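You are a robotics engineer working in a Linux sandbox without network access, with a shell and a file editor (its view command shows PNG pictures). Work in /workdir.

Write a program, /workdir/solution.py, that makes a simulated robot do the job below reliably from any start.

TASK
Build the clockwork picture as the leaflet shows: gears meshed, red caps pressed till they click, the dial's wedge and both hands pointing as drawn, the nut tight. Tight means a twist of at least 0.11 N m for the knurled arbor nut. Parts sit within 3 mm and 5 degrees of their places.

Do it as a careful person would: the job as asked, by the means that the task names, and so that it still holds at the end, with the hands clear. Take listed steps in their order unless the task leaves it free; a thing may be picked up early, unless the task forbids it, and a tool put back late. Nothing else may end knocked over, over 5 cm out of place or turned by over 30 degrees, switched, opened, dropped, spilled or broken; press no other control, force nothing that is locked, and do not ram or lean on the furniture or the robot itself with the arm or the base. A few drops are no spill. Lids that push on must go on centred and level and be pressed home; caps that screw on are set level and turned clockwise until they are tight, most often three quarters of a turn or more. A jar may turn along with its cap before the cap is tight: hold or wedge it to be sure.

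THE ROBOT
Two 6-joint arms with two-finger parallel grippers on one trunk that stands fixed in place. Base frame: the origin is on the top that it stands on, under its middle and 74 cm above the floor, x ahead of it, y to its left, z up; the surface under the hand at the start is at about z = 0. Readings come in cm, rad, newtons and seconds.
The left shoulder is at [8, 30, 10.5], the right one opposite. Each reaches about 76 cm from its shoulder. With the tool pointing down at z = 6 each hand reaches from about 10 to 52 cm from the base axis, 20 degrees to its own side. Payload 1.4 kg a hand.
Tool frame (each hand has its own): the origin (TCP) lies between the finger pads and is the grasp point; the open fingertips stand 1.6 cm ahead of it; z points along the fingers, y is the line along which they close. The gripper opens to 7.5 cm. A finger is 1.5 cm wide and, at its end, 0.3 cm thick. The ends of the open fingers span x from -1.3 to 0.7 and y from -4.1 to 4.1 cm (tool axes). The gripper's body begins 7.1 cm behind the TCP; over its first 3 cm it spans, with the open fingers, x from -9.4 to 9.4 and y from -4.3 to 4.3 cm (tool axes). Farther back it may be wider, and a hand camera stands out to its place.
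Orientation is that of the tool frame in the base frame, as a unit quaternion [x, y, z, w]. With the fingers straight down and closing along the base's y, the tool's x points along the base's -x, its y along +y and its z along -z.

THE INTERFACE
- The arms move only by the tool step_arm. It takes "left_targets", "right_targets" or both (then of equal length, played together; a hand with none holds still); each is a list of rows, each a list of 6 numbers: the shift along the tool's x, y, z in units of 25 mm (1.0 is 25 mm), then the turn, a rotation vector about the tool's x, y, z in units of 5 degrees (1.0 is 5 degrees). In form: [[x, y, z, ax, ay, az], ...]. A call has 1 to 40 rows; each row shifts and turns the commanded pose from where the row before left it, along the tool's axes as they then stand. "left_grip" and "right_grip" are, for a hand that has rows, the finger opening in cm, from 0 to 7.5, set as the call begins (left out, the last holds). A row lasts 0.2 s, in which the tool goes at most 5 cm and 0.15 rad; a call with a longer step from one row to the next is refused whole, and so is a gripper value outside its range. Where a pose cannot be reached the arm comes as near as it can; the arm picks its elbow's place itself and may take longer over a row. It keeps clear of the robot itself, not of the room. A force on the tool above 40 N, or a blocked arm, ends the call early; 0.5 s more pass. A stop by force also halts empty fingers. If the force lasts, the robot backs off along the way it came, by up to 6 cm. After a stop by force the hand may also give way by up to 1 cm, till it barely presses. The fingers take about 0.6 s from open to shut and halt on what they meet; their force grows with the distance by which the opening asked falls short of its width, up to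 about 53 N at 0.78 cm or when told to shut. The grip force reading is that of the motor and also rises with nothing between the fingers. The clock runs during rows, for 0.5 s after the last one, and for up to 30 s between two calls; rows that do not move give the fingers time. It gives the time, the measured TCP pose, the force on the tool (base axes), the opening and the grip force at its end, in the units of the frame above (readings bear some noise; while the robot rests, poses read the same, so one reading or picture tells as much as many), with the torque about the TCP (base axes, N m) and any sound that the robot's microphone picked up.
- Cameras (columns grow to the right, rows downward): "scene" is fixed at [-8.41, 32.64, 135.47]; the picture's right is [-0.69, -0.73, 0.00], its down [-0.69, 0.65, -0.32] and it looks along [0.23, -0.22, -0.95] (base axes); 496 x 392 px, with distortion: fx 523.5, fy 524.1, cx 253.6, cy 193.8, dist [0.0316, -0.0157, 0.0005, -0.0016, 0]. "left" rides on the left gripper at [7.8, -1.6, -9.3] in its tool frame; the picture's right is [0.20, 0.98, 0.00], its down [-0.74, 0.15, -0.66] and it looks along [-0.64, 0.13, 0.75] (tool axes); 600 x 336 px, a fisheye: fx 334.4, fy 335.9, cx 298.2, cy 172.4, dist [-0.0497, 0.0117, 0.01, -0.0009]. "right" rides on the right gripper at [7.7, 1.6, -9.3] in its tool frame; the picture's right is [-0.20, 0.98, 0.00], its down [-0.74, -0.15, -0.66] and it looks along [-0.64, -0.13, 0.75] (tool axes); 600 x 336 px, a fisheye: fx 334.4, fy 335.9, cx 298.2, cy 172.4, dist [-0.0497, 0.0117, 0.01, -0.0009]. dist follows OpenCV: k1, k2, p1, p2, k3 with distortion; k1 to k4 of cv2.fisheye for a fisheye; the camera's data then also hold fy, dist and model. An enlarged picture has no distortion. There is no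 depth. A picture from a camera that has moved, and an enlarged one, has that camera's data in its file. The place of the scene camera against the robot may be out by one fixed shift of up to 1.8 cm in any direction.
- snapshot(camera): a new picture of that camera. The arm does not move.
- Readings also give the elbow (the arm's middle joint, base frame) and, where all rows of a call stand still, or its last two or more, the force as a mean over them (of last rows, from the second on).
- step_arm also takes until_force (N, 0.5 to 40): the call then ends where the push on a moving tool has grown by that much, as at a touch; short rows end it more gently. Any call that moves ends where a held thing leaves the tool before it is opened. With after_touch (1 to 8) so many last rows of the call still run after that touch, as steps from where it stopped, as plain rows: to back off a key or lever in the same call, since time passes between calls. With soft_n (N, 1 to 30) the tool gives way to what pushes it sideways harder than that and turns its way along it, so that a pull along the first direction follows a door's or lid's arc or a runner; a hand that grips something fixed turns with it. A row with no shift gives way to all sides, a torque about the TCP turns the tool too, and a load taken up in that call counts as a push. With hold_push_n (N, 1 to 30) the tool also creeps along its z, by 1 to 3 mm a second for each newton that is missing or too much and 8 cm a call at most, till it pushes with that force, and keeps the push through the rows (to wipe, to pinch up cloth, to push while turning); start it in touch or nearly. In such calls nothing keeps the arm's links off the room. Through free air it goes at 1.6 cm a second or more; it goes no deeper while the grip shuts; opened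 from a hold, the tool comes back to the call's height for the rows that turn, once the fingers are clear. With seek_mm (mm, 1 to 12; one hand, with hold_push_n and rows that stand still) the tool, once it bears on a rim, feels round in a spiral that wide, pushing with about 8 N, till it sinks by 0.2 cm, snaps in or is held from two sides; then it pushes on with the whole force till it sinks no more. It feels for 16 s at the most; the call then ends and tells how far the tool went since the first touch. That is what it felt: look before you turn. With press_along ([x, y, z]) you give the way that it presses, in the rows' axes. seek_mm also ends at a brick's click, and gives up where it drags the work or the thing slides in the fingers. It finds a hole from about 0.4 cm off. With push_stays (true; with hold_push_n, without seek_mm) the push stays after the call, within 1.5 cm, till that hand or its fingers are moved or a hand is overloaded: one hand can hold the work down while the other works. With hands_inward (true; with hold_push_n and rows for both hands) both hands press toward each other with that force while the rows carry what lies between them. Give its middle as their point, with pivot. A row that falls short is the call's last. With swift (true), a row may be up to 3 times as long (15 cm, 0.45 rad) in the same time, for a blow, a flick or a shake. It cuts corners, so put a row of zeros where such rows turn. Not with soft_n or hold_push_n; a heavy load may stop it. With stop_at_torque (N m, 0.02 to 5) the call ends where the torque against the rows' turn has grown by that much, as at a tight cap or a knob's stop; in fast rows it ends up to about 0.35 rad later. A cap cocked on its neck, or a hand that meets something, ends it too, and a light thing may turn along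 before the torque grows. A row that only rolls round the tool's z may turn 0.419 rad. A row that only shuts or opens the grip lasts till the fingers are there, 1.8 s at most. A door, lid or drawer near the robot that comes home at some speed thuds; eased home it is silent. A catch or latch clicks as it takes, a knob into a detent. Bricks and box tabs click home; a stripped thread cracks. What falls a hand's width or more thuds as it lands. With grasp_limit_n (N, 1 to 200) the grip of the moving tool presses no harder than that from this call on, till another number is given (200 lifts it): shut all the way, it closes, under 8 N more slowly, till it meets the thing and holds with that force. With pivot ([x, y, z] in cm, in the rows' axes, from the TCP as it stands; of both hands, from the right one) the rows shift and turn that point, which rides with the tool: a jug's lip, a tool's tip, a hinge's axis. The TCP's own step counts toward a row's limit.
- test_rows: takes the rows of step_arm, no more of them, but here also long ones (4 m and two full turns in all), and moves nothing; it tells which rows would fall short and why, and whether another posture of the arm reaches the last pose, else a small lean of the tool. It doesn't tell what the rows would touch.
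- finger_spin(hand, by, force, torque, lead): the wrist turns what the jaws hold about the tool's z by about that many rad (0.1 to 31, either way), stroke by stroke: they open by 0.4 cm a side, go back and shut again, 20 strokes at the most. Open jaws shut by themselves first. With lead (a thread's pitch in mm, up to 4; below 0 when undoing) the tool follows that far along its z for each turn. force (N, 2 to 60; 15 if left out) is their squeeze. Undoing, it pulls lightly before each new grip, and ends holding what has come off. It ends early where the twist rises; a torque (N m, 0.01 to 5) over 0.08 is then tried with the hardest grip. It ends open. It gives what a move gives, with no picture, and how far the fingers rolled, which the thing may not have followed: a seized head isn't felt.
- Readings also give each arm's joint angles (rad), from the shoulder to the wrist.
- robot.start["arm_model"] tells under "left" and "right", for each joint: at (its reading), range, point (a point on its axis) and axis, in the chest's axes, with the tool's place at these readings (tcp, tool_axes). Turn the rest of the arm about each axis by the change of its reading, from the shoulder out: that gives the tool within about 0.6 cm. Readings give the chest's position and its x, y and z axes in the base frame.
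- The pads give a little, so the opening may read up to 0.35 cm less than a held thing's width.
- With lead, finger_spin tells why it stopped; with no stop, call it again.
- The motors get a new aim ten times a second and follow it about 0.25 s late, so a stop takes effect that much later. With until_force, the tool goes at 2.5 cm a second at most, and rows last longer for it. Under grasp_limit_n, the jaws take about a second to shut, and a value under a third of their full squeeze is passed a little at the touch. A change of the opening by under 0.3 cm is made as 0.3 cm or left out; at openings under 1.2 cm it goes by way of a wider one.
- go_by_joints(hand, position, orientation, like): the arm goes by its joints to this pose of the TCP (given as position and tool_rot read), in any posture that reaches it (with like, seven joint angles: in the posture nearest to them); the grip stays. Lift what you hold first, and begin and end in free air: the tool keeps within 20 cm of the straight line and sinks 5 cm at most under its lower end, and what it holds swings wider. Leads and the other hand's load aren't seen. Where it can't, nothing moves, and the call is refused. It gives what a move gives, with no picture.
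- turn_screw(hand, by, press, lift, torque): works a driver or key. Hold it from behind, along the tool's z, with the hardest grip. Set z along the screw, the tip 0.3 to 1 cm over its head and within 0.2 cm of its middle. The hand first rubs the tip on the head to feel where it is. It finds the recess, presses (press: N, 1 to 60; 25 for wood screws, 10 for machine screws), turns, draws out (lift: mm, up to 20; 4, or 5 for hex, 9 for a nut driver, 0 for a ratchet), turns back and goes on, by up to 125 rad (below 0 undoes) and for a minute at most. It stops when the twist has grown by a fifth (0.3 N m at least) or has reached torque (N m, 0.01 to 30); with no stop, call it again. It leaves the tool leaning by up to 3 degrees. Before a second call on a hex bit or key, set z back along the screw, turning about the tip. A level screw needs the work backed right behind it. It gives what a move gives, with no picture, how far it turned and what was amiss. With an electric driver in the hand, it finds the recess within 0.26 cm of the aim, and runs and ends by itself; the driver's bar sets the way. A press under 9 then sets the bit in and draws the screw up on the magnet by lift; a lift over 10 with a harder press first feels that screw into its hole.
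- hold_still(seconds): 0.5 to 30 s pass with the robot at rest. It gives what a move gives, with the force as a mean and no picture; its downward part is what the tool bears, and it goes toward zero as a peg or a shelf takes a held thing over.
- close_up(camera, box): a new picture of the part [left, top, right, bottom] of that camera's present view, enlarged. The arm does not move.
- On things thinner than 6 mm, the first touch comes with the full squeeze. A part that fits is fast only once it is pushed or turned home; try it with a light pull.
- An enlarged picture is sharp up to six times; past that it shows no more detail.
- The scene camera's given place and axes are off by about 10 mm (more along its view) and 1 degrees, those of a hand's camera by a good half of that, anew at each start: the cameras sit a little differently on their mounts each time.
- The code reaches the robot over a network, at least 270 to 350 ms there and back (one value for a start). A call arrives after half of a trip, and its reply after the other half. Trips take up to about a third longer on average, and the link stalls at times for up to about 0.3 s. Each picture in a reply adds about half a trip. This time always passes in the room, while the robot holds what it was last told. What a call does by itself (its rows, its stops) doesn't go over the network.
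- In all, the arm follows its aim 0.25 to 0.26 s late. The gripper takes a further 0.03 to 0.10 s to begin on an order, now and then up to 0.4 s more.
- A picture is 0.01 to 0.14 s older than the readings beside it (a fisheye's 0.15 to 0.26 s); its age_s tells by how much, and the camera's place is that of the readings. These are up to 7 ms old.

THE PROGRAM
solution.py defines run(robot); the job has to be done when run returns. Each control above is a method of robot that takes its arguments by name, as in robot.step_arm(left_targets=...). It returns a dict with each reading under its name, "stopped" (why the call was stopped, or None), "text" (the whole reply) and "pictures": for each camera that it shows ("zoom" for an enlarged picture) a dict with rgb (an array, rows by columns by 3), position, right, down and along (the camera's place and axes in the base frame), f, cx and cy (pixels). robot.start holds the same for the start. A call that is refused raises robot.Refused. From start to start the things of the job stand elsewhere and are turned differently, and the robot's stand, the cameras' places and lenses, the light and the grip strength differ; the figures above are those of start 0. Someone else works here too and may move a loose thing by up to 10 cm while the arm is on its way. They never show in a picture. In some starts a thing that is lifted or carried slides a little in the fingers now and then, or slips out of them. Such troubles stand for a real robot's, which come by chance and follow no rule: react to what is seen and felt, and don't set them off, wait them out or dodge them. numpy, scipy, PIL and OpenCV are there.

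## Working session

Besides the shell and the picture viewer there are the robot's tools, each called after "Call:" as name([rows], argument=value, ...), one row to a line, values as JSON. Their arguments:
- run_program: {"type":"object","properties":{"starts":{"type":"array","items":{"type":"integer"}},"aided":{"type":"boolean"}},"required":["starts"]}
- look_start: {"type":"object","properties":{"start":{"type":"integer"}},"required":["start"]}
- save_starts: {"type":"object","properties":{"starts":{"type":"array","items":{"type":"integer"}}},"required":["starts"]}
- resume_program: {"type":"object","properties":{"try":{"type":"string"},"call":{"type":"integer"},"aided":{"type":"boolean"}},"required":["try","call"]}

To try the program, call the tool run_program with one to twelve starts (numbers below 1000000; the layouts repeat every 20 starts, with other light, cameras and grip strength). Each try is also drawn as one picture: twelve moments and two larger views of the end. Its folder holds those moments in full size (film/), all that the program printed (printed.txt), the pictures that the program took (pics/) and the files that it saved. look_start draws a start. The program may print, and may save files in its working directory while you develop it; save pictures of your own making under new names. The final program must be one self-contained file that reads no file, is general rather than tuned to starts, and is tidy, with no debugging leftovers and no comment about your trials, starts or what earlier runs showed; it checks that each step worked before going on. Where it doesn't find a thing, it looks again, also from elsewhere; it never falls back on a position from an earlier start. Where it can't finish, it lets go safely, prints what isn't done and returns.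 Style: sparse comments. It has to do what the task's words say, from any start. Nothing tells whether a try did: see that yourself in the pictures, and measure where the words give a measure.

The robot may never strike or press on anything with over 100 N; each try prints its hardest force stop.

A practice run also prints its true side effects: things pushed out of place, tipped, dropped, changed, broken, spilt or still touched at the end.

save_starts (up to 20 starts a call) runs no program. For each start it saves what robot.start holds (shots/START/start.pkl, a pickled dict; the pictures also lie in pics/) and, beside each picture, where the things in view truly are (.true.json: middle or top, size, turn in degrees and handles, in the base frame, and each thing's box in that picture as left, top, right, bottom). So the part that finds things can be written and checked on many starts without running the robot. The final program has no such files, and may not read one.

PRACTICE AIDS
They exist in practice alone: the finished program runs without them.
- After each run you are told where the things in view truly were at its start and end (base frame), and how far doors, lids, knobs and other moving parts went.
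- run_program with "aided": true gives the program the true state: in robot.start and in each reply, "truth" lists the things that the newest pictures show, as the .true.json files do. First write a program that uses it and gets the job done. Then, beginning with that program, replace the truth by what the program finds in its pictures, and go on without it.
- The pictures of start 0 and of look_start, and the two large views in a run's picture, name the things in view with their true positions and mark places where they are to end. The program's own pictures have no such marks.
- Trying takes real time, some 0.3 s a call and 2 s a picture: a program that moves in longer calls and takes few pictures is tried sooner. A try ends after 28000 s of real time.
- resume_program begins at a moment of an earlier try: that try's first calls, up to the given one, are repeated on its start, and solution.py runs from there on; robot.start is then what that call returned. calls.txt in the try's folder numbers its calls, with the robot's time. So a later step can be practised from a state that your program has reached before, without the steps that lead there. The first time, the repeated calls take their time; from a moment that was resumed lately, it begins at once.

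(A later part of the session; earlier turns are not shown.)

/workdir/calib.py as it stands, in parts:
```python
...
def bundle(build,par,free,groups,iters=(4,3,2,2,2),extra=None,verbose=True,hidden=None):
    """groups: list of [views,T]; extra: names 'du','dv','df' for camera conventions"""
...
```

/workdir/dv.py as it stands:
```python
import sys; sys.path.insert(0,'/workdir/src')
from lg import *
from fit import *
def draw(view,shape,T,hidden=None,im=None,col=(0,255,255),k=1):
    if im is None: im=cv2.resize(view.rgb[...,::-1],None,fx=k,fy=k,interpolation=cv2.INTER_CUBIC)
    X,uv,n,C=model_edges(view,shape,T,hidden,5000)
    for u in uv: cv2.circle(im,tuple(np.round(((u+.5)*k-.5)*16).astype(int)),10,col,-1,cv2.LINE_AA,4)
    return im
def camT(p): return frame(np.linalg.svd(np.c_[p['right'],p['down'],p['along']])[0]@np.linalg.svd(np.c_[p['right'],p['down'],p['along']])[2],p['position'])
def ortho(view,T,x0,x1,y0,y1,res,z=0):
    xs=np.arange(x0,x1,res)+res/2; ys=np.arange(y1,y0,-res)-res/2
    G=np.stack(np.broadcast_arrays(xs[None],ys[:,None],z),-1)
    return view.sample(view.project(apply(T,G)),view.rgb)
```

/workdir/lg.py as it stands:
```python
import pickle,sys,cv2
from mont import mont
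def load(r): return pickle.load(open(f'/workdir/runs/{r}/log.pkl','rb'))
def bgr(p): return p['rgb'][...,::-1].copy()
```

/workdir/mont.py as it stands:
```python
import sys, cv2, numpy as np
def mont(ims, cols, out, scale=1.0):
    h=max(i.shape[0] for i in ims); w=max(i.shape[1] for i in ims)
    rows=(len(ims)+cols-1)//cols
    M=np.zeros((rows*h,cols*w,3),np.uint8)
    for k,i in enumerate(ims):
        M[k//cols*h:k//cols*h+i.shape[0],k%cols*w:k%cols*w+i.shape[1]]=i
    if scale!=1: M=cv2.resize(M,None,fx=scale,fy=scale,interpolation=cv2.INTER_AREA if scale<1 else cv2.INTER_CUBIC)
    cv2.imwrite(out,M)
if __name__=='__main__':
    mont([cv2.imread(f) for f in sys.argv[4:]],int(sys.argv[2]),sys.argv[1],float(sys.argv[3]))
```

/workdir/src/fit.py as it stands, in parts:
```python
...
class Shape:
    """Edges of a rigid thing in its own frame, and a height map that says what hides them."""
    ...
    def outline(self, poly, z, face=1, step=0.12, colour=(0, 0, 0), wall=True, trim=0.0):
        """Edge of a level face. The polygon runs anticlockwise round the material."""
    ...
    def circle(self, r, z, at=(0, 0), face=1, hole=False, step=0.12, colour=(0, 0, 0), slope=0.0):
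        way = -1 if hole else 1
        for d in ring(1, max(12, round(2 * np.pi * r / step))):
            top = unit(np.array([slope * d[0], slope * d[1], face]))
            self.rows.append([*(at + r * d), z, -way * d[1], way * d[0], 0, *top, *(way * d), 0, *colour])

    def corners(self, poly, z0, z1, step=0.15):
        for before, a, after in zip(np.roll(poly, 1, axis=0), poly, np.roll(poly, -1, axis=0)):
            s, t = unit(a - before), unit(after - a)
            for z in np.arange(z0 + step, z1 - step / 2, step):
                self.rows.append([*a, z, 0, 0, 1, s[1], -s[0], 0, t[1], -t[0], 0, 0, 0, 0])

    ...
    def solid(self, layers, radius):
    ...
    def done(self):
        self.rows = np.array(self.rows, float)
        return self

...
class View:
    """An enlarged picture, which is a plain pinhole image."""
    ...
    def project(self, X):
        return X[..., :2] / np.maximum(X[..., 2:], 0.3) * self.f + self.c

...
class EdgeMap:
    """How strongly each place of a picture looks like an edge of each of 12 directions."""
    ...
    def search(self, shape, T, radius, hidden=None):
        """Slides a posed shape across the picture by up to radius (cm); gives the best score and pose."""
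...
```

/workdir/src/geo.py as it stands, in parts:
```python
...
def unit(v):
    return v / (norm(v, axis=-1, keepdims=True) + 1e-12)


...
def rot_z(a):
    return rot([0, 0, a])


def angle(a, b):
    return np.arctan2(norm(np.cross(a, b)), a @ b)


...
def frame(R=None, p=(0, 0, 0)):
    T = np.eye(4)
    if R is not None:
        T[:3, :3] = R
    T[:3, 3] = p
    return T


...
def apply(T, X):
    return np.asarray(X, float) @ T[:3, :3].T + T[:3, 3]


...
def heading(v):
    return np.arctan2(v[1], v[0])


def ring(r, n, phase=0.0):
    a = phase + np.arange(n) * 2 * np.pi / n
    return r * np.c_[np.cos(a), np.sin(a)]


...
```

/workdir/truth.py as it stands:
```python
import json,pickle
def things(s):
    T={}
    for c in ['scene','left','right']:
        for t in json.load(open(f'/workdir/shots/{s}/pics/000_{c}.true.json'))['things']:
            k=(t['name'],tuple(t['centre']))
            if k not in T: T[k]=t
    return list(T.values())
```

```bash
cd /workdir && cat solution.py; python -c "
from lg import *
for r in ['007_start8','007_start4','007_start5']:
    L=load(r)
    print(r,[(i,l[0],l[1][0],round(l[4]['f'])) for i,l in enumerate(L)])
L=load('007_start8'); print(L[0][5])
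mont([bgr(L[i][4]) for i in (1,3,5,7,9)]+[bgr(L[0][4])],3,'v/a.png',0.8)
"; cat shots/8/pics/000_scene.true.json | head -c 2500
```

```text
import sys; sys.path.insert(0,'/workdir')
from dev0 import *
def run(robot):
    sys.stdout=open('log.txt','w',buffering=1)
    d=Dev2(robot)
    def pol(h,r,az,z):
        b=d.K[h].base; return np.array([b[0]+r*np.cos(np.radians(az)),b[1]+r*np.sin(np.radians(az)),z])
    # fingers by their own cameras
    for h,sg in(('left',1),('right',-1)):
        p=pol(h,30,0,14); d.go(h,p,D)
        for g in (7.5,4,1.6,0):
            d.go(h,p,D,grip=g); d.r=robot.step_arm(**{h+'_targets':[[0]*6]*3}); print(d.r[h+'_opening'],d.r[h+'_finger_force'])
            d.zoom(h,[150,100,450,230],f'fing{g}')
            if g<2: d.zoom(h,[245,110,355,170],f'fing{g}')
        d.go(h,p,D,grip=2)
    # reach
    for roll,tilt in ((0,0),(0,15),(0,35),(45,0),(90,0),(-90,0),(112,0),(90,35),(90,-35),(0,-35)):
        for z in (2.5,8,16):
            p0=pol('left',30,20,z); R=d.ori('left',p0,roll,tilt)
            rw=rows(*pose(d.r,'left'),p0,R,n=6)
            rw+=rows(p0,R,pol('left',8,20,z),R,n=22)
            r=robot.test_rows(left_targets=rw); print('TEST',roll,tilt,z,[k for k in r],r['text'][:400].replace('\n',' | '))
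    # side views of the left gripper
    d.go('left',[30,8,14],Rz(-90)@D,grip=2)
    d.go('right',[30,-12,12],Rz(90)@Ry(-30)@D,grip=7.5)
    d.zoom('right',[0,0,600,336],'side'); d.zoom('right',[150,100,450,330],'side')
    d.go('left',[30,8,14],Rz(-10)@D,grip=2)
    d.zoom('right',[0,0,600,336],'side'); d.zoom('right',[150,100,450,330],'side'); d.zq('right',[30,8,14],4,'side')
    d.go('right',[35,-30,14],D)
    d.go('left',[35,30,14],D,grip=7.5)
    for az in (-50,-15,20,55):
        p=pol('left',24,az,17); d.go('left',p,d.ori('left',p)); d.zoom('left',[75,0,525,168],'survey')
    d.save()
007_start8 [(0, 'brass gear wheel', 'l', 192), (1, 'brass gear wheel', 'l', 675), (2, 'silver gear wheel', 'l', 192), (3, 'silver gear wheel', 'l', 1255), (4, 'copper gear wheel', 'l', 192), (5, 'copper gear wheel', 'l', 839), (6, 'black gear wheel', 'l', 192), (7, 'black gear wheel', 'l', 1486), (8, 'blue gear wheel', 'l', 192), (9, 'blue gear wheel', 'l', 1008), (10, 'ax0', 'l', 192), (11, 'ax0', 'l', 582), (12, 'ax0', 'l', 1622), (13, 'ax0', 'l', 192), (14, 'ax0', 'l', 584), (15, 'ax0', 'l', 1624), (16, 'ax1', 'l', 192), (17, 'ax1', 'l', 580), (18, 'ax1', 'l', 1620), (19, 'ax2', 'l', 192), (20, 'ax2', 'l', 581), (21, 'ax2', 'l', 1622), (22, 'ax4', 'l', 192), (23, 'ax4', 'l', 581), (24, 'ax4', 'l', 1622), (25, 'ax5', 'l', 192), (26, 'ax5', 'l', 581), (27, 'ax5', 'l', 1622), (28, 'slate', 'l', 192), (29, 'slate', 'l', 378), (30, 'ax5', 'r', 192), (31, 'ax5', 'r', 579), (32, 'ax5', 'r', 1620), (33, 'ax4', 'r', 192), (34, 'ax4', 'r', 582)]
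007_start4 [(0, 'brass gear wheel', 'l', 192), (1, 'brass gear wheel', 'l', 683), (2, 'silver gear wheel', 'l', 192), (3, 'silver gear wheel', 'l', 1074), (4, 'copper gear wheel', 'l', 192), (5, 'copper gear wheel', 'l', 463), (6, 'black gear wheel', 'l', 192), (7, 'black gear wheel', 'l', 1492), (8, 'blue gear wheel', 'l', 192), (9, 'blue gear wheel', 'l', 968), (10, 'clock dial', 'r', 192), (11, 'clock dial', 'r', 787), (12, 'black hour hand', 'r', 192), (13, 'black hour hand', 'r', 1606), (14, 'blue minute hand', 'r', 192), (15, 'blue minute hand', 'r', 1608), (16, 'red axle cap', 'r', 192), (17, 'red axle cap', 'r', 1604), (18, 'red axle cap', 'r', 192), (19, 'red axle cap', 'r', 1606), (20, 'knurled arbor nut', 'r', 192), (21, 'knurled arbor nut', 'r', 1610)]
007_start5 [(0, 'clock dial', 'r', 192), (1, 'clock dial', 'r', 796), (2, 'black hour hand', 'r', 192), (3, 'black hour hand', 'r', 1558), (4, 'blue minute hand', 'r', 192), (5, 'blue minute hand', 'r', 1618), (6, 'red axle cap', 'r', 192), (7, 'red axle cap', 'r', 1618), (8, 'red axle cap', 'r', 192), (9, 'red axle cap', 'r', 1624), (10, 'knurled arbor nut', 'r', 192), (11, 'knurled arbor nut', 'r', 1620)]
[{'name': 'painted slate with axles', 'centre': [34.5, 5.0, 2.6], 'size': [27.0, 17.0, 5.2], 'yaw': -90.0, 'tilt': 0, 'foot_top_z': [0.0, 5.2]}, {'name': 'brass gear wheel', 'centre': [43.2, 42.0, 1.4], 'size': [7.1, 7.1, 1.6], 'yaw': 177.0, 'tilt': 0, 'foot_top_z': [0.6, 2.2]}, {'name': 'silver gear wheel', 'centre': [26.3, 35.5, 1.4], 'size': [4.1, 4.1, 1.6], 'yaw': -19.0, 'tilt': 0, 'foot_top_z': [0.6, 2.2]}, {'name': 'copper gear wheel', 'centre': [42.7, 24.8, 1.4], 'size': [5.9, 5.8, 1.6], 'yaw': 148.0, 'tilt': 0, 'foot_top_z': [0.6, 2.2]}, {'name': 'black gear wheel', 'centre': [23.8, 29.0, 1.1], 'size':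 [3.5, 3.4, 1.6], 'yaw': -124.0, 'tilt': 13, 'foot_top_z': [-0.2, 2.5]}, {'name': 'blue gear wheel', 'centre': [24.1, 43.0, 1.2], 'size': [5.0, 5.0, 1.6], 'yaw': 121.0, 'tilt': 11, 'foot_top_z': [-0.2, 2.7]}, {'name': 'clock dial', 'centre': [42.7, -24.4, 1.1], 'size': [5.8, 5.8, 0.9], 'yaw': -58.0, 'tilt': 0, 'foot_top_z': [0.6, 1.5]}, {'name': 'black hour hand', 'centre': [27.9, -16.5, 1.1], 'size': [1.8, 3.2, 0.9], 'yaw': 4.0, 'tilt': 0, 'foot_top_z': [0.6, 1.5]}, {'name': 'blue minute hand', 'centre': [35.5, -30.2, 1.1], 'size': [1.8, 3.6, 0.9], 'yaw': -166.0, 'tilt': 0, 'foot_top_z': [0.6, 1.5]}, {'name': 'red axle cap', 'centre': [45.3, -11.0, 0.7], 'size': [1.6, 1.6, 1.4], 'yaw': 158.0, 'tilt': 0, 'foot_top_z': [0.0, 1.4]}, {'name': 'red axle cap', 'centre': [36.6, -36.8, 1.3], 'size': [1.6, 1.6, 1.4], 'yaw': 4.0, 'tilt': 0, 'foot_top_z': [0.6, 2.0]}, {'name': 'red axle cap', 'centre': [30.0, -31.6, 1.3], 'size': [1.6, 1.6, 1.4], 'yaw': 82.0, 'tilt': 0, 'foot_top_z': [0.6, 2.0]}, {'name': 'red axle cap', 'centre': [31.7, -21.2, 1.3], 'size': [1.6, 1.6, 1.4], 'yaw': -152.0, 'tilt': 0, 'foot_top_z': [0.6, 2.0]}, {'name': 'red axle cap', 'centre': [35.2, -16.1, 1.3], 'size': [1.6, 1.6, 1.4], 'yaw': -68.0, 'tilt': 0, 'foot_top_z': [0.6, 2.0]}, {'name': 'knurled arbor nut', 'centre': [28.0, -38.3, 1.2], 'size': [2.5, 2.5, 1.2], 'yaw': -117.0, 'tilt': 0, 'foot_top_z': [0.6, 1.8]}, {'name': 'gear wheel board', 'centre': [34.5, 34.5, 0.3], 'size': [25.0, 19.0, 0.6], 'yaw': -90.0, 'tilt': 0, 'foot_top_z': [0.0, 0.6]}]
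{"time_s": 0.0, "things": [{"name": "painted slate with axles", "centre": [34.5, 5.0, 2.6], "size": [27.0, 17.0, 5.2], "yaw": -90.0, "tilt": 0, "foot_top_z": [0.0, 5.2], "box": [173, 153, 319, 257]}, {"name": "brass gear wheel", "centre": [43.2, 42.0, 1.4], "size": [7.1, 7.1, 1.6], "yaw": 177.0, "tilt": 0, "foot_top_z": [0.6, 2.2], "box": [73, 127, 99, 151]}, {"name": "silver gear wheel", "centre": [26.3, 35.5, 1.4], "size": [4.1, 4.1, 1.6], "yaw": -19.0, "tilt": 0, "foot_top_z": [0.6, 2.2], "box": [82, 205, 103, 226]}, {"name": "copper gear wheel", "centre": [42.7, 24.8, 1.4], "size": [5.9, 5.8, 1.6], "yaw": 148.0, "tilt": 0, "foot_top_z": [0.6, 2.2], "box": [148, 137, 176, 164]}, {"name": "black gear wheel", "centre": [23.8, 29.0, 1.1], "size": [3.5, 3.4, 1.6], "yaw": -124.0, "tilt": 13, "foot_top_z": [-0.2, 2.5], "box": [111, 224, 129, 241]}, {"name": "blue gear wheel", "centre": [24.1, 43.0, 1.2], "size": [5.0, 5.0, 1.6], "yaw": 121.0, "tilt": 11, "foot_top_z": [-0.2, 2.7]}, {"name": "clock dial", "centre": [42.7, -24.4, 1.1], "size": [5.8, 5.8, 0.9], "yaw": -58.0, "tilt": 0, "foot_top_z": [0.6, 1.5], "box": [380, 177, 410, 204]}, {"name": "black hour hand", "centre": [27.9, -16.5, 1.1], "size": [1.8, 3.2, 0.9], "yaw": 4.0, "tilt": 0, "foot_top_z": [0.6, 1.5], "box": [339, 249, 355, 259]}, {"name": "blue minute hand", "centre": [35.5, -30.2, 1.1], "size": [1.8, 3.6, 0.9], "yaw": -166.0, "tilt": 0, "foot_top_z": [0.6, 1.5], "box": [410, 225, 428, 235]}, {"name": "red axle cap", "centre": [45.3, -11.0, 0.7], "size": [1.6, 1.6, 1.4], "yaw": 158.0, "tilt": 0, "foot_top_z": [0.0, 1.4], "box": [327, 164, 336, 173]}, {"name": "red axle cap", "centre": [36.6, -36.8, 1.3], "size": [1.6, 1.6, 1.4], "yaw": 4.0, "tilt": 0, "foot_top_z": [0.6, 2.0], "box": [449, 226, 459, 235]},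 {"name": "red axle cap", "centre": [30.0, -31.6, 1.3], "size": [1.6, 1.6, 1.4], "yaw": 82.0, "tilt": 0, "foot_top_z": [0.6, 2.0], "box": [420, 253, 429, 262]}, {"name": "red axle cap", "centre": [31.7, -21.2, 1.3], "size": [1.6, 1.6, 1.4], "yaw": -152.0, "tilt": 0, "foot_top_z": [0.6, 2.0], "box": [368, 235, 377, 244]}, {"name": "red axle cap", "centre": [35.2, -16.1, 1.3], "size": [1.6, 1.6, 1.4], "yaw": -68.0, "tilt": 0, "foot_top_z": [0.6, 2.0], "box": [345, 214, 354, 223]}, {"name": "knurled arbor nut", "centre": [28.0, -38.3, 1.2], "size": [2.5, 2.5, 1.2], "yaw": -117.0, "tilt": 0, "foot_top_z": [0.6, 1.8]}, {"name": "gear wheel board", "centre": [34.5, 34.5, 0.3], "size": [25.0, 19.0,
```

View /workdir/v/a.png

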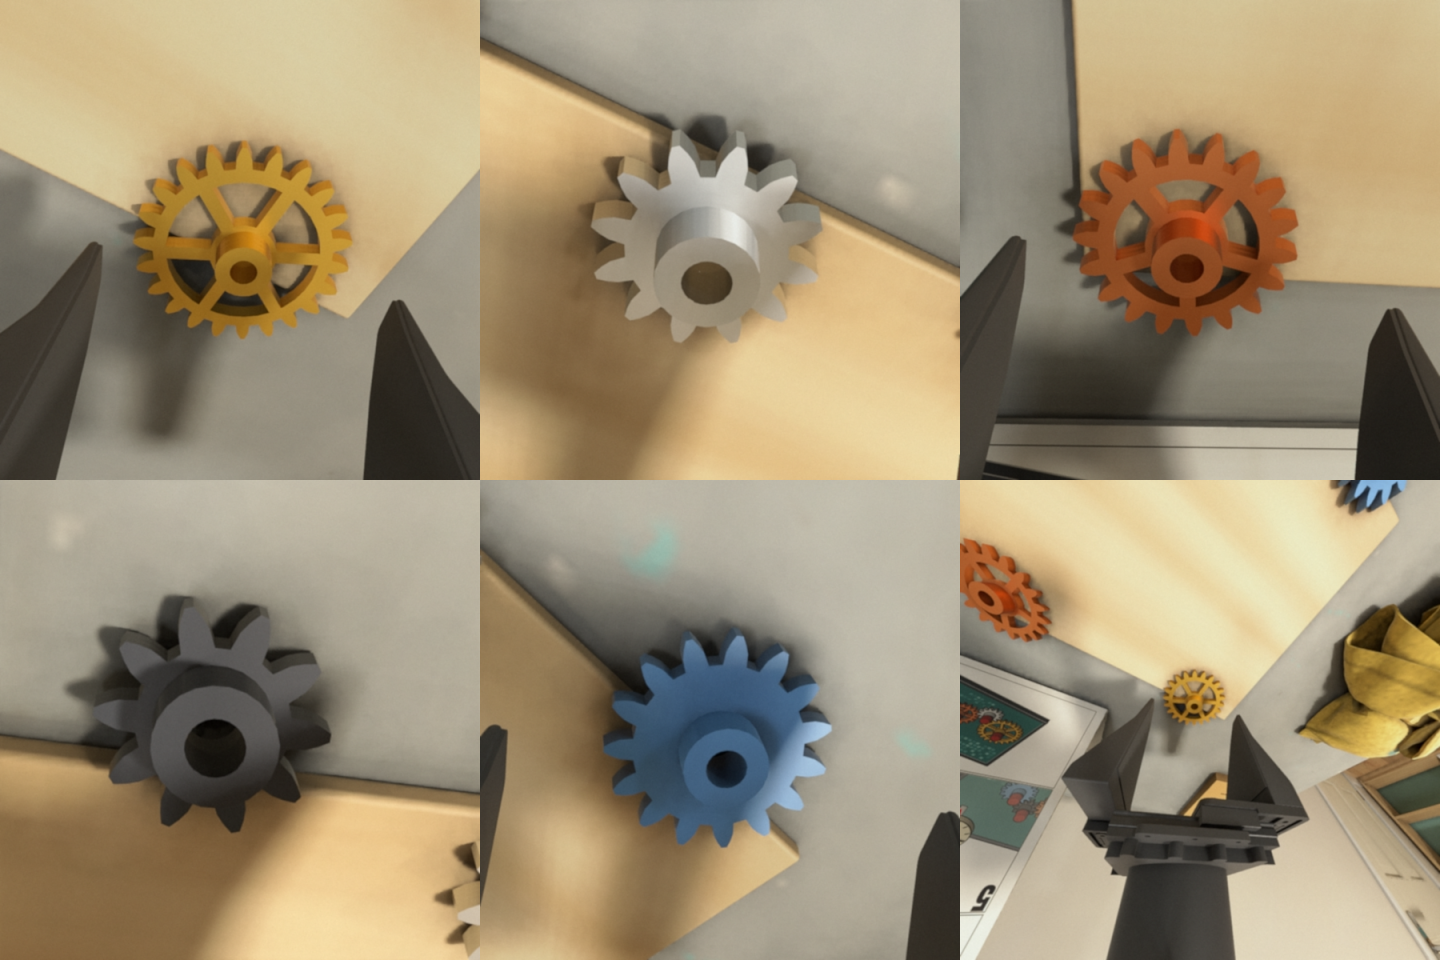

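```bash
cd /workdir && python -c "
from truth import *
import collections
S=collections.defaultdict(collections.Counter)
for s in range(20):
    for t in things(s): S[t['name']][tuple(t['size'])]+=1
for k,v in S.items(): print(k,dict(v) if len(v)<5 else len(v))
from lg import *
L=load('007_start4');M=load('007_start5')
mont([bgr(L[i][4]) for i in (11,13,15,17,19,21)]+[bgr(M[i][4]) for i in (1,3,5,7,9,11)],4,'v/a.png',0.7)
"
```

```text
Traceback (most recent call last):
  File "<string>", line 6, in <module>
    for t in things(s): S[t['name']][tuple(t['size'])]+=1
                                           ~^^^^^^^^
KeyError: 'size'
```

View /workdir/v/a.png

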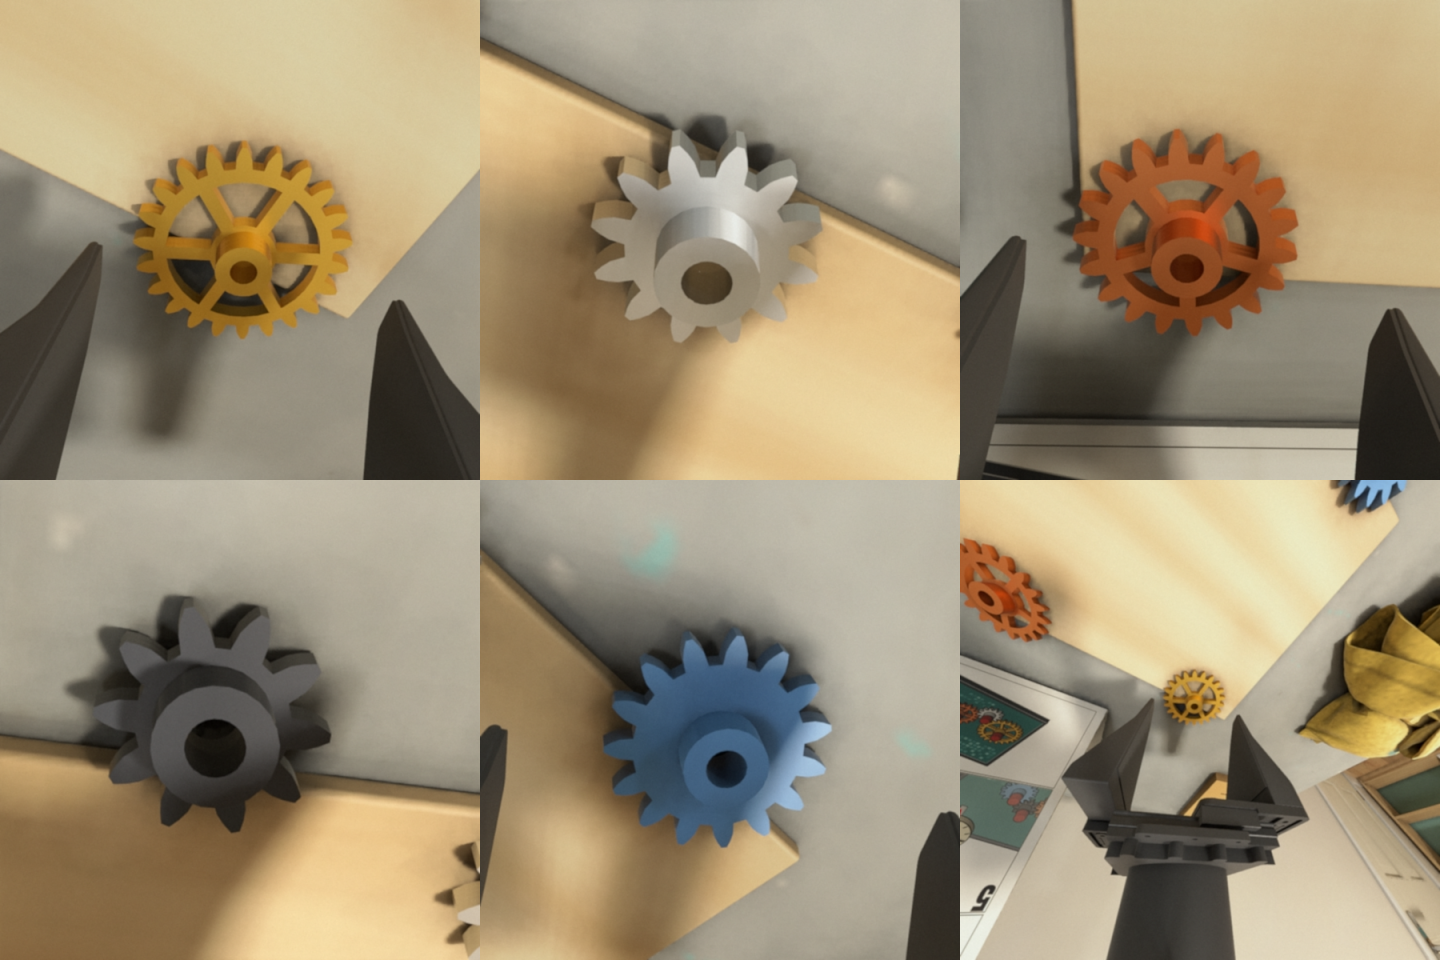

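```bash
cd /workdir && python -c "
from truth import *
import collections
S=collections.defaultdict(collections.Counter)
for s in range(20):
    for t in things(s): S[t['name']][tuple(t.get('size',()))]+=1
for k,v in S.items(): print(k,dict(v) if len(v)<5 else len(v))
from lg import *
L=load('007_start4');M=load('007_start5')
mont([bgr(L[i][4]) for i in (11,13,15,17,19,21)]+[bgr(M[i][4]) for i in (1,3,5,7,9,11)],4,'v/a.png',0.7)
"
```

```text
painted slate with axles {(27.0, 17.0, 5.2): 20}
brass gear wheel {(7.1, 7.1, 1.6): 20}
silver gear wheel {(4.1, 4.1, 1.6): 20}
copper gear wheel {(5.9, 5.8, 1.6): 20}
black gear wheel {(3.5, 3.4, 1.6): 20}
blue gear wheel {(5.0, 5.0, 1.6): 20}
clock dial {(5.8, 5.8, 0.9): 20}
black hour hand {(1.8, 3.2, 0.9): 19}
blue minute hand {(1.8, 3.6, 0.9): 20}
red axle cap {(1.6, 1.6, 1.4): 99}
knurled arbor nut {(2.5, 2.5, 1.2): 20}
gear wheel board {(25.0, 19.0, 0.6): 13}
clock parts board {(25.0, 19.0, 0.6): 5}
clockwork leaflet {(42.0, 19.3, 26.5): 2}
napkin {(): 2}
```

View /workdir/v/a.png

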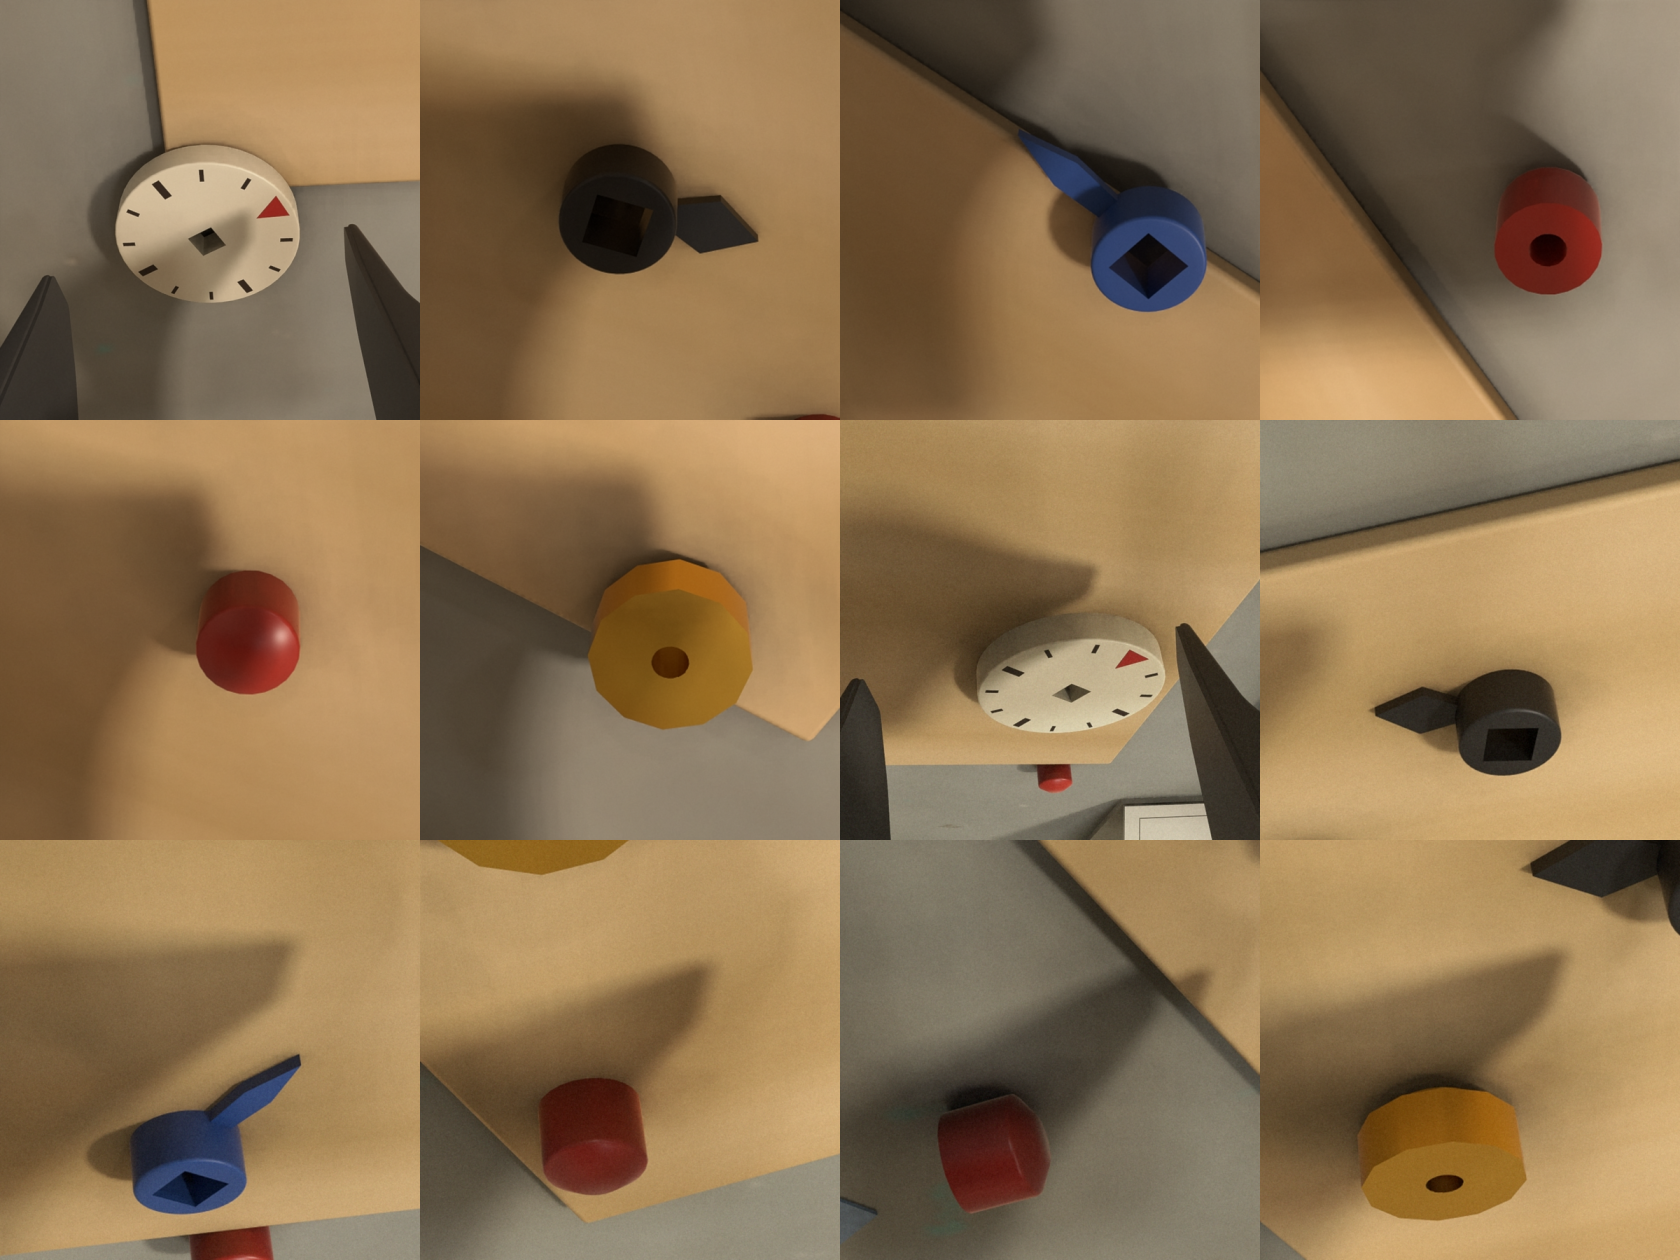

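```bash
cd /workdir && cat > m_gear.py <<'EOF'
from calib import *
from truth import things
TEETH=dict(brass=22,silver=12,copper=18,black=10,blue=15)
SPOKES=dict(brass=6,copper=5)
def gear_poly(n,p):
    rp=0.15*n
    prof=[(rp+p['r0'],p['w0']),(rp+p['r1'],p['w1']),(rp+p['r2'],p['w2']),(rp+p['r3'],p['w3'])]
    tooth=np.array([(np.sqrt(r*r-w*w),-w) for r,w in prof]+[(np.sqrt(r*r-w*w),w) for r,w in prof[::-1]])
    return np.vstack([tooth@rot_z(2*np.pi*k/n)[:2,:2].T for k in range(n)])
def builder(name):
    n=TEETH[name]
    def build(p):
        S=Shape(); poly=gear_poly(n,p)
        S.outline(poly,p['t'],step=.13); S.outline(poly,0,face=-1,step=.13)
        S.circle(p['hr'],p['hz'],step=.1); S.circle(p['br'],p['hz'],hole=True,step=.1)
        if name in SPOKES: S.circle(p['ri'],p['t'],hole=True)
        else: S.circle(p['hr'],p['t'],face=-1)
        S.barrels.append((np.zeros(2),p['hr'],p['t'],p['hz']))
        S.solid([(poly,p['t'])]+([(ring(p['ri'],40),0)] if name in SPOKES else [])+[(ring(p['hr'],40),p['hz'])],4)
        return S.done()
    return build
def init(S,view,T0,turns,tilts=((0,0),),rad=2.5,dz=(-.6,0,.6),Rc=None):
    E=EdgeMap(view,max(2,int(view.f/ T0[2,3]*0.07))); out=[]
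    for a in turns:
        for tx,ty in tilts:
            for z in dz:
                T=T0@frame(rot([tx,ty,0])@rot_z(a)); T[:3,3]*=1+z/T[2,3]
                out.append(E.search(S,T,rad))
    out.sort(key=lambda f:-f.score)
    return max((fit([view],S,f.T,(12,8,5,3,2)) for f in out[:6]),key=lambda f:f.score)
if __name__=='__main__':
    res={};ims=[]
    for gi,name in enumerate(TEETH):
        n=TEETH[name]
        p=dict(r0=-.375,w0=.2,r1=-.12,w1=.235,r2=.05,w2=.18,r3=.27,w3=.08,t=.6,hr=.9,hz=1.6,br=.43,ri=.15*n-.85)
        G=[]
        for r in('007_start8','007_start4'):
            l=load(r)[2*gi+1]; v=View(l[4]); t=[t for t in things(int(r[-1])) if t['name'].startswith(name+' gear')][0]
            T0=inv(camT(l[4]))@frame(None,np.array(t['centre'])-[0,0,.8])
            F=init(builder(name)(p),v,T0,np.arange(4)*np.pi/2/n,[(0,0)]+[tuple(x) for x in ring(.2,6)])
            print(name,r,round(F.score,2),(camT(l[4])@F.T)[:3,3].round(2),t['centre'],t['tilt'],np.degrees(angle((camT(l[4])@F.T)[:3,2],UP)).round(1)); G.append([[v],F.T])
        free=['r0','w0','w1','w2','w3','t','hr','hz','br']+(['ri'] if name in SPOKES else [])
        p=bundle(builder(name),p,free,G,(6,5,4,3,3,2))
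        res[name]=(p,[g[1] for g in G]); R=.15*n+.5
        ims.append(cv2.resize(ortho(G[0][0][0],G[0][1],-R,R,-R,R,R/300,p['t'])[...,::-1],(600,600)))
        poly=gear_poly(n,p); cv2.polylines(ims[-1],[((poly*[1,-1]+R)/R*300*16-8).astype(np.int32)],True,(0,255,0),1,cv2.LINE_AA,4)
        ims.append(draw(G[1][0][0],builder(name)(p),G[1][1]))
    pickle.dump(res,open('gear.pkl','wb')); mont(ims,4,'v/a.png',.75)
EOF
time python m_gear.py
```

```text
brass 007_start8 0.57 [43.71 42.23  0.17] [43.2, 42.0, 1.4] 0 1.8
brass 007_start4 0.6 [35.27 44.55 -0.42] [35.3, 44.9, 1.4] 0 3.3
rms 0.168 inl 0.85 r0=-0.3452(2) w0=0.2529(2) w1=0.2334(2) w2=0.1904(2) w3=0.0686(3) t=0.6001(2) hr=0.9063(2) hz=1.6080(3) br=0.4223(2) ri=2.5204(2) {}
silver 007_start8 0.65 [26.91 35.47  0.13] [26.3, 35.5, 1.4] 0 1.3
silver 007_start4 0.61 [16.18 45.37 -0.54] [16.4, 45.7, 0.8] 0 3.5
rms 0.153 inl 0.88 r0=-0.3421(1) w0=0.2512(2) w1=0.2357(1) w2=0.1946(2) w3=0.0683(2) t=0.6026(2) hr=0.9030(1) hz=1.6086(3) br=0.4287(1) {}
copper 007_start8 0.56 [43.13 24.37  0.1 ] [42.7, 24.8, 1.4] 0 2.1
copper 007_start4 0.6 [28.28 30.62 -0.53] [29.1, 31.5, 1.4] 0 3.4
rms 0.165 inl 0.84 r0=-0.3463(2) w0=0.2488(2) w1=0.2321(2) w2=0.1902(2) w3=0.0690(2) t=0.5984(3) hr=0.9054(1) hz=1.6070(4) br=0.4258(1) ri=1.9207(2) {}
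black 007_start8 0.63 [24.4  28.55 -0.12] [23.8, 29.0, 1.1] 13 13.8
black 007_start4 0.62 [37.83 35.41 -0.53] [37.8, 35.4, 1.4] 0 3.3
rms 0.188 inl 0.79 r0=-0.3360(1) w0=0.2511(2) w1=0.2348(1) w2=0.1947(2) w3=0.0666(2) t=0.6084(2) hr=0.9051(1) hz=1.6153(3) br=0.4307(1) {}
blue 007_start8 0.63 [24.82 43.6   0.09] [24.1, 43.0, 1.2] 11 12.5
blue 007_start4 0.63 [25.52 40.3  -0.3 ] [25.8, 40.6, 1.4] 0 3.4
rms 0.154 inl 0.86 r0=-0.3433(2) w0=0.2534(2) w1=0.2361(1) w2=0.1929(2) w3=0.0689(2) t=0.5973(2) hr=0.9039(1) hz=1.6023(3) br=0.4259(1) {}
real	0m13.520s
user	0m13.331s
sys	0m0.280s
```

View /workdir/v/a.png

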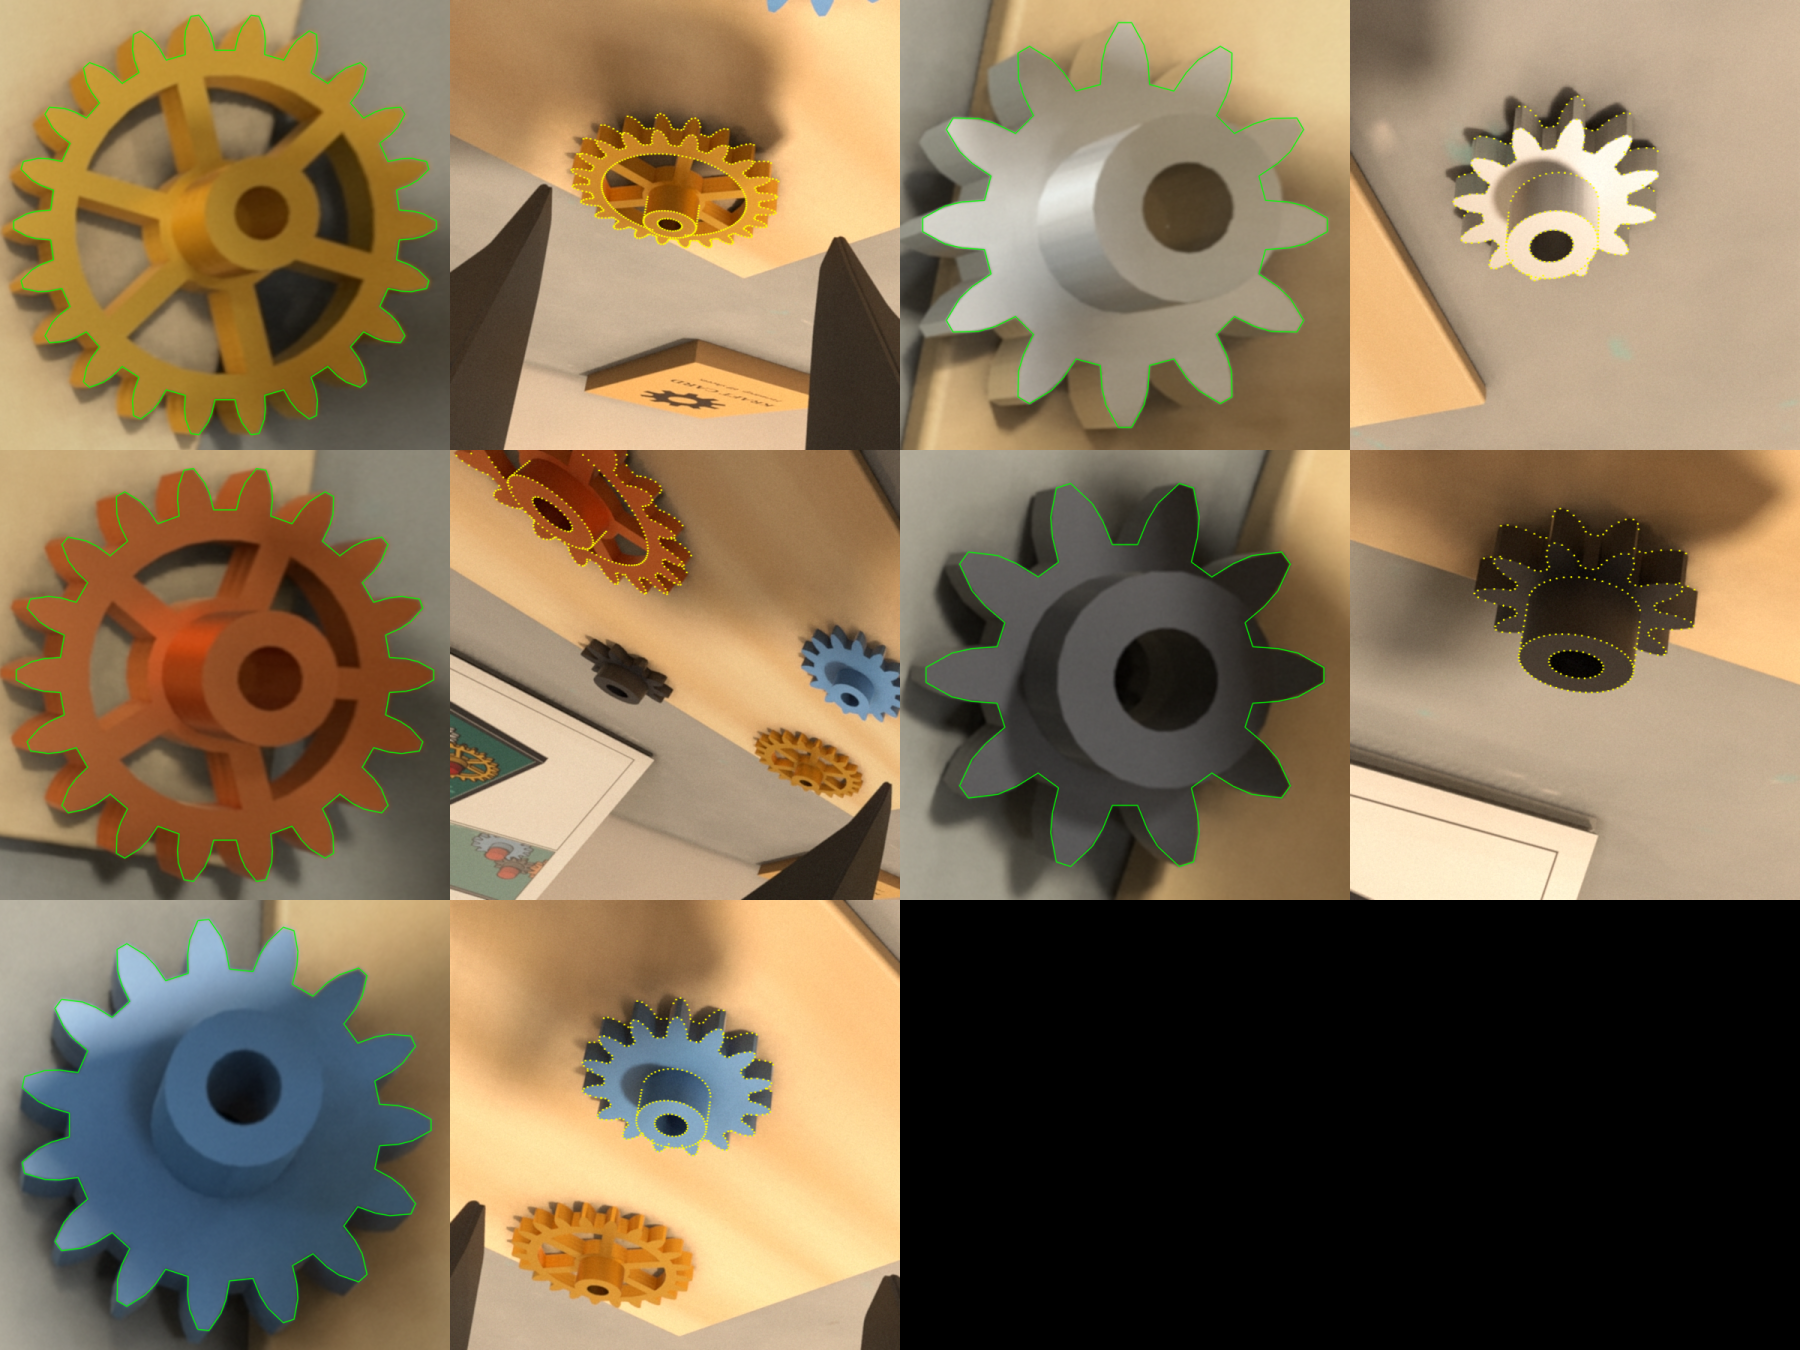

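```bash
cd /workdir && cat > m_small.py <<'EOF'
from m_gear import *
DARK=-unit(np.ones(3))
def dial(p):
    S=Shape(); S.circle(p['r']-p['c'],p['h']); S.circle(p['r'],p['c0'],face=-1)
    S.outline(box(p['sq'],p['sq'])[::-1],p['h'],trim=.05)
    for k in range(1,12):
        a,b,w=(p['Ti'],p['To'],p['Tw']) if k%3==0 else (p['ti'],p['to'],p['tw'])
        S.outline(box(w,b-a,(0,(a+b)/2))@rot_z(k*np.pi/6)[:2,:2].T,p['h'],step=.14,colour=DARK,wall=False)
    S.outline(np.array([[0,p['wi']],[p['ww'],p['wo']],[-p['ww'],p['wo']]]),p['h'],colour=DARK,wall=False,trim=.05)
    S.barrels.append((np.zeros(2),p['r'],0,p['h'])); S.solid([(ring(p['r'],60),p['h'])],3)
    return S.done()
def blade(p): return np.array([[p['w0'],.88],[p['w1'],p['y1']],[p['w2'],p['L']],[-p['w2'],p['L']],[-p['w1'],p['y1']],[-p['w0'],.88]])
def hand(p):
    S=Shape(); S.circle(p['r']-p['c'],p['h'],step=.08); S.circle(p['r'],p['c0'],face=-1,step=.08)
    S.outline(box(p['sq'],p['sq'])[::-1],p['h'],step=.08,trim=.04)
    S.outline(blade(p),p['b1'],step=.08); S.outline(blade(p),p['b0'],face=-1,step=.08)
    S.barrels.append((np.zeros(2),p['r'],0,p['h'])); S.solid([(blade(p),p['b1']),(ring(p['r']+.05,60),p['h']-.05)],3)
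    return S.done()
def nut(p):
    S=Shape(); poly=ring(p['r'],12)
    S.outline(poly,p['h'],step=.1); S.outline(poly,0,face=-1,step=.1); S.corners(poly,0,p['h']); S.circle(p['br'],p['h'],hole=True,step=.06)
    S.solid([(poly,p['h'])],2)
    return S.done()
if __name__=='__main__':
    A=load('007_start4');B=load('007_start5'); ims=[]; res={}
    for name,build,p,ia,ib,n,free in(
      ('clock dial',dial,dict(r=2.9,c=.05,h=.9,c0=.0,sq=.86,Ti=1.85,To=2.5,Tw=.2,ti=2.1,to=2.5,tw=.12,wi=1.7,wo=2.6,ww=.42),11,1,72,'c h sq Ti To Tw ti to tw wi wo ww'),
      ('black hour hand',hand,dict(r=.9,c=.04,h=.9,c0=0.,sq=.86,w0=.25,w1=.48,y1=1.45,w2=.04,L=2.3,b0=0.,b1=.2),13,3,72,'c h sq w0 w1 y1 w2 L b0 b1'),
      ('blue minute hand',hand,dict(r=.9,c=.04,h=.9,c0=0.,sq=.86,w0=.15,w1=.28,y1=1.7,w2=.04,L=2.7,b0=0.,b1=.2),15,5,72,'c h sq w0 w1 y1 w2 L b0 b1'),
      ('knurled arbor nut',nut,dict(r=1.25,h=1.2,br=.27),21,11,4,'h br')):
        G=[]
        for s,l in((4,A[ia]),(5,B[ib])):
            v=View(l[4]); t=[t for t in things(s) if t['name']==name][0]
            T0=inv(camT(l[4]))@frame(None,np.array(t['centre'])-[0,0,.45])
            turns=np.radians(t['yaw']+np.arange(-8,9,4)) if n>4 else np.radians(np.arange(0,30,6))
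            if 'hand' in name: turns=np.r_[turns,turns+np.pi]
            F=init(build(p),v,T0,turns,[(0,0)]+([tuple(x) for x in ring(np.radians(t['tilt']),8)] if t['tilt'] else []))
            W=camT(l[4])@F.T
            print(name,s,round(F.score,2),W[:3,3].round(2),t['centre'],t['tilt'],t['yaw'],np.degrees([angle(W[:3,2],UP),heading(W[:3,0])]).round(1)); G.append([[v],F.T])
        p=bundle(build,p,free.split(),G,(12,10,8,6,5,4,3,3,2)); res[name]=p
        for g in G:
            im=draw(g[0][0],build(p),g[1],k=2); c=(g[0][0].project(apply(g[1],[0,.3,.5]))*2).astype(int); c=np.clip(c,330,870); ims.append(im[c[1]-330:c[1]+330,c[0]-330:c[0]+330])
    pickle.dump(res,open('small.pkl','wb')); mont(ims,4,'v/a.png',.7)
EOF
time python m_small.py
```

```text
clock dial 4 0.64 [ 39.4  -31.06   0.04] [38.7, -30.9, 0.9] 8 27.0 [ 7.7 20.6]
clock dial 5 0.6 [ 36.4  -15.38   1.96] [35.9, -16.1, 1.1] 0 59.0 [ 3.8 62.1]
rms 0.207 inl 0.78 c=0.0217(3) h=0.9181(5) sq=0.8684(4) Ti=2.0512(4) To=2.7025(5) Tw=0.2532(4) ti=2.3021(4) to=2.6955(4) tw=0.1303(3) wi=1.7809(11) wo=2.6908(4) ww=0.4329(5) {}
black hour hand 4 0.68 [ 27.06 -22.26   0.03] [26.7, -22.2, 1.1] 0 -1.0 [ 3.6 -6.8]
black hour hand 5 0.7 [ 29.52 -28.14   1.99] [28.7, -28.6, 1.1] 0 165.0 [  3.6 167.7]
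rms 0.175 inl 0.82 c=0.0207(3) h=0.9128(5) sq=0.8786(3) w0=0.2439(2) w1=0.5156(2) y1=1.5018(5) w2=0.0093(4) L=2.3033(7) b0=0.0190(5) b1=0.2167(5) {}
blue minute hand 4 0.64 [ 19.18 -18.44   0.23] [19.0, -20.3, 1.1] 0 170.0 [  4.3 164.3]
blue minute hand 5 0.66 [ 40.96 -24.74   1.91] [39.7, -24.3, 1.1] 0 49.0 [ 3.8 51.9]
rms 0.196 inl 0.80 c=0.0200(2) h=0.9096(4) sq=0.8771(3) w0=0.2080(2) w1=0.2662(1) y1=1.8033(7) w2=0.0068(2) L=2.7546(7) b0=0.0039(4) b1=0.2121(3) {}
knurled arbor nut 4 0.52 [37.8  -9.46  0.13] [37.6, -10.3, 1.2] 0 -158.0 [ 3.8 16.4]
knurled arbor nut 5 0.57 [ 33.28 -33.54   1.99] [33.0, -32.9, 1.2] 0 -144.0 [3.8 8.5]
rms 0.191 inl 0.60 h=1.1284(4) br=0.2807(1) {}
real	0m4.920s
user	0m4.846s
sys	0m0.171s
```

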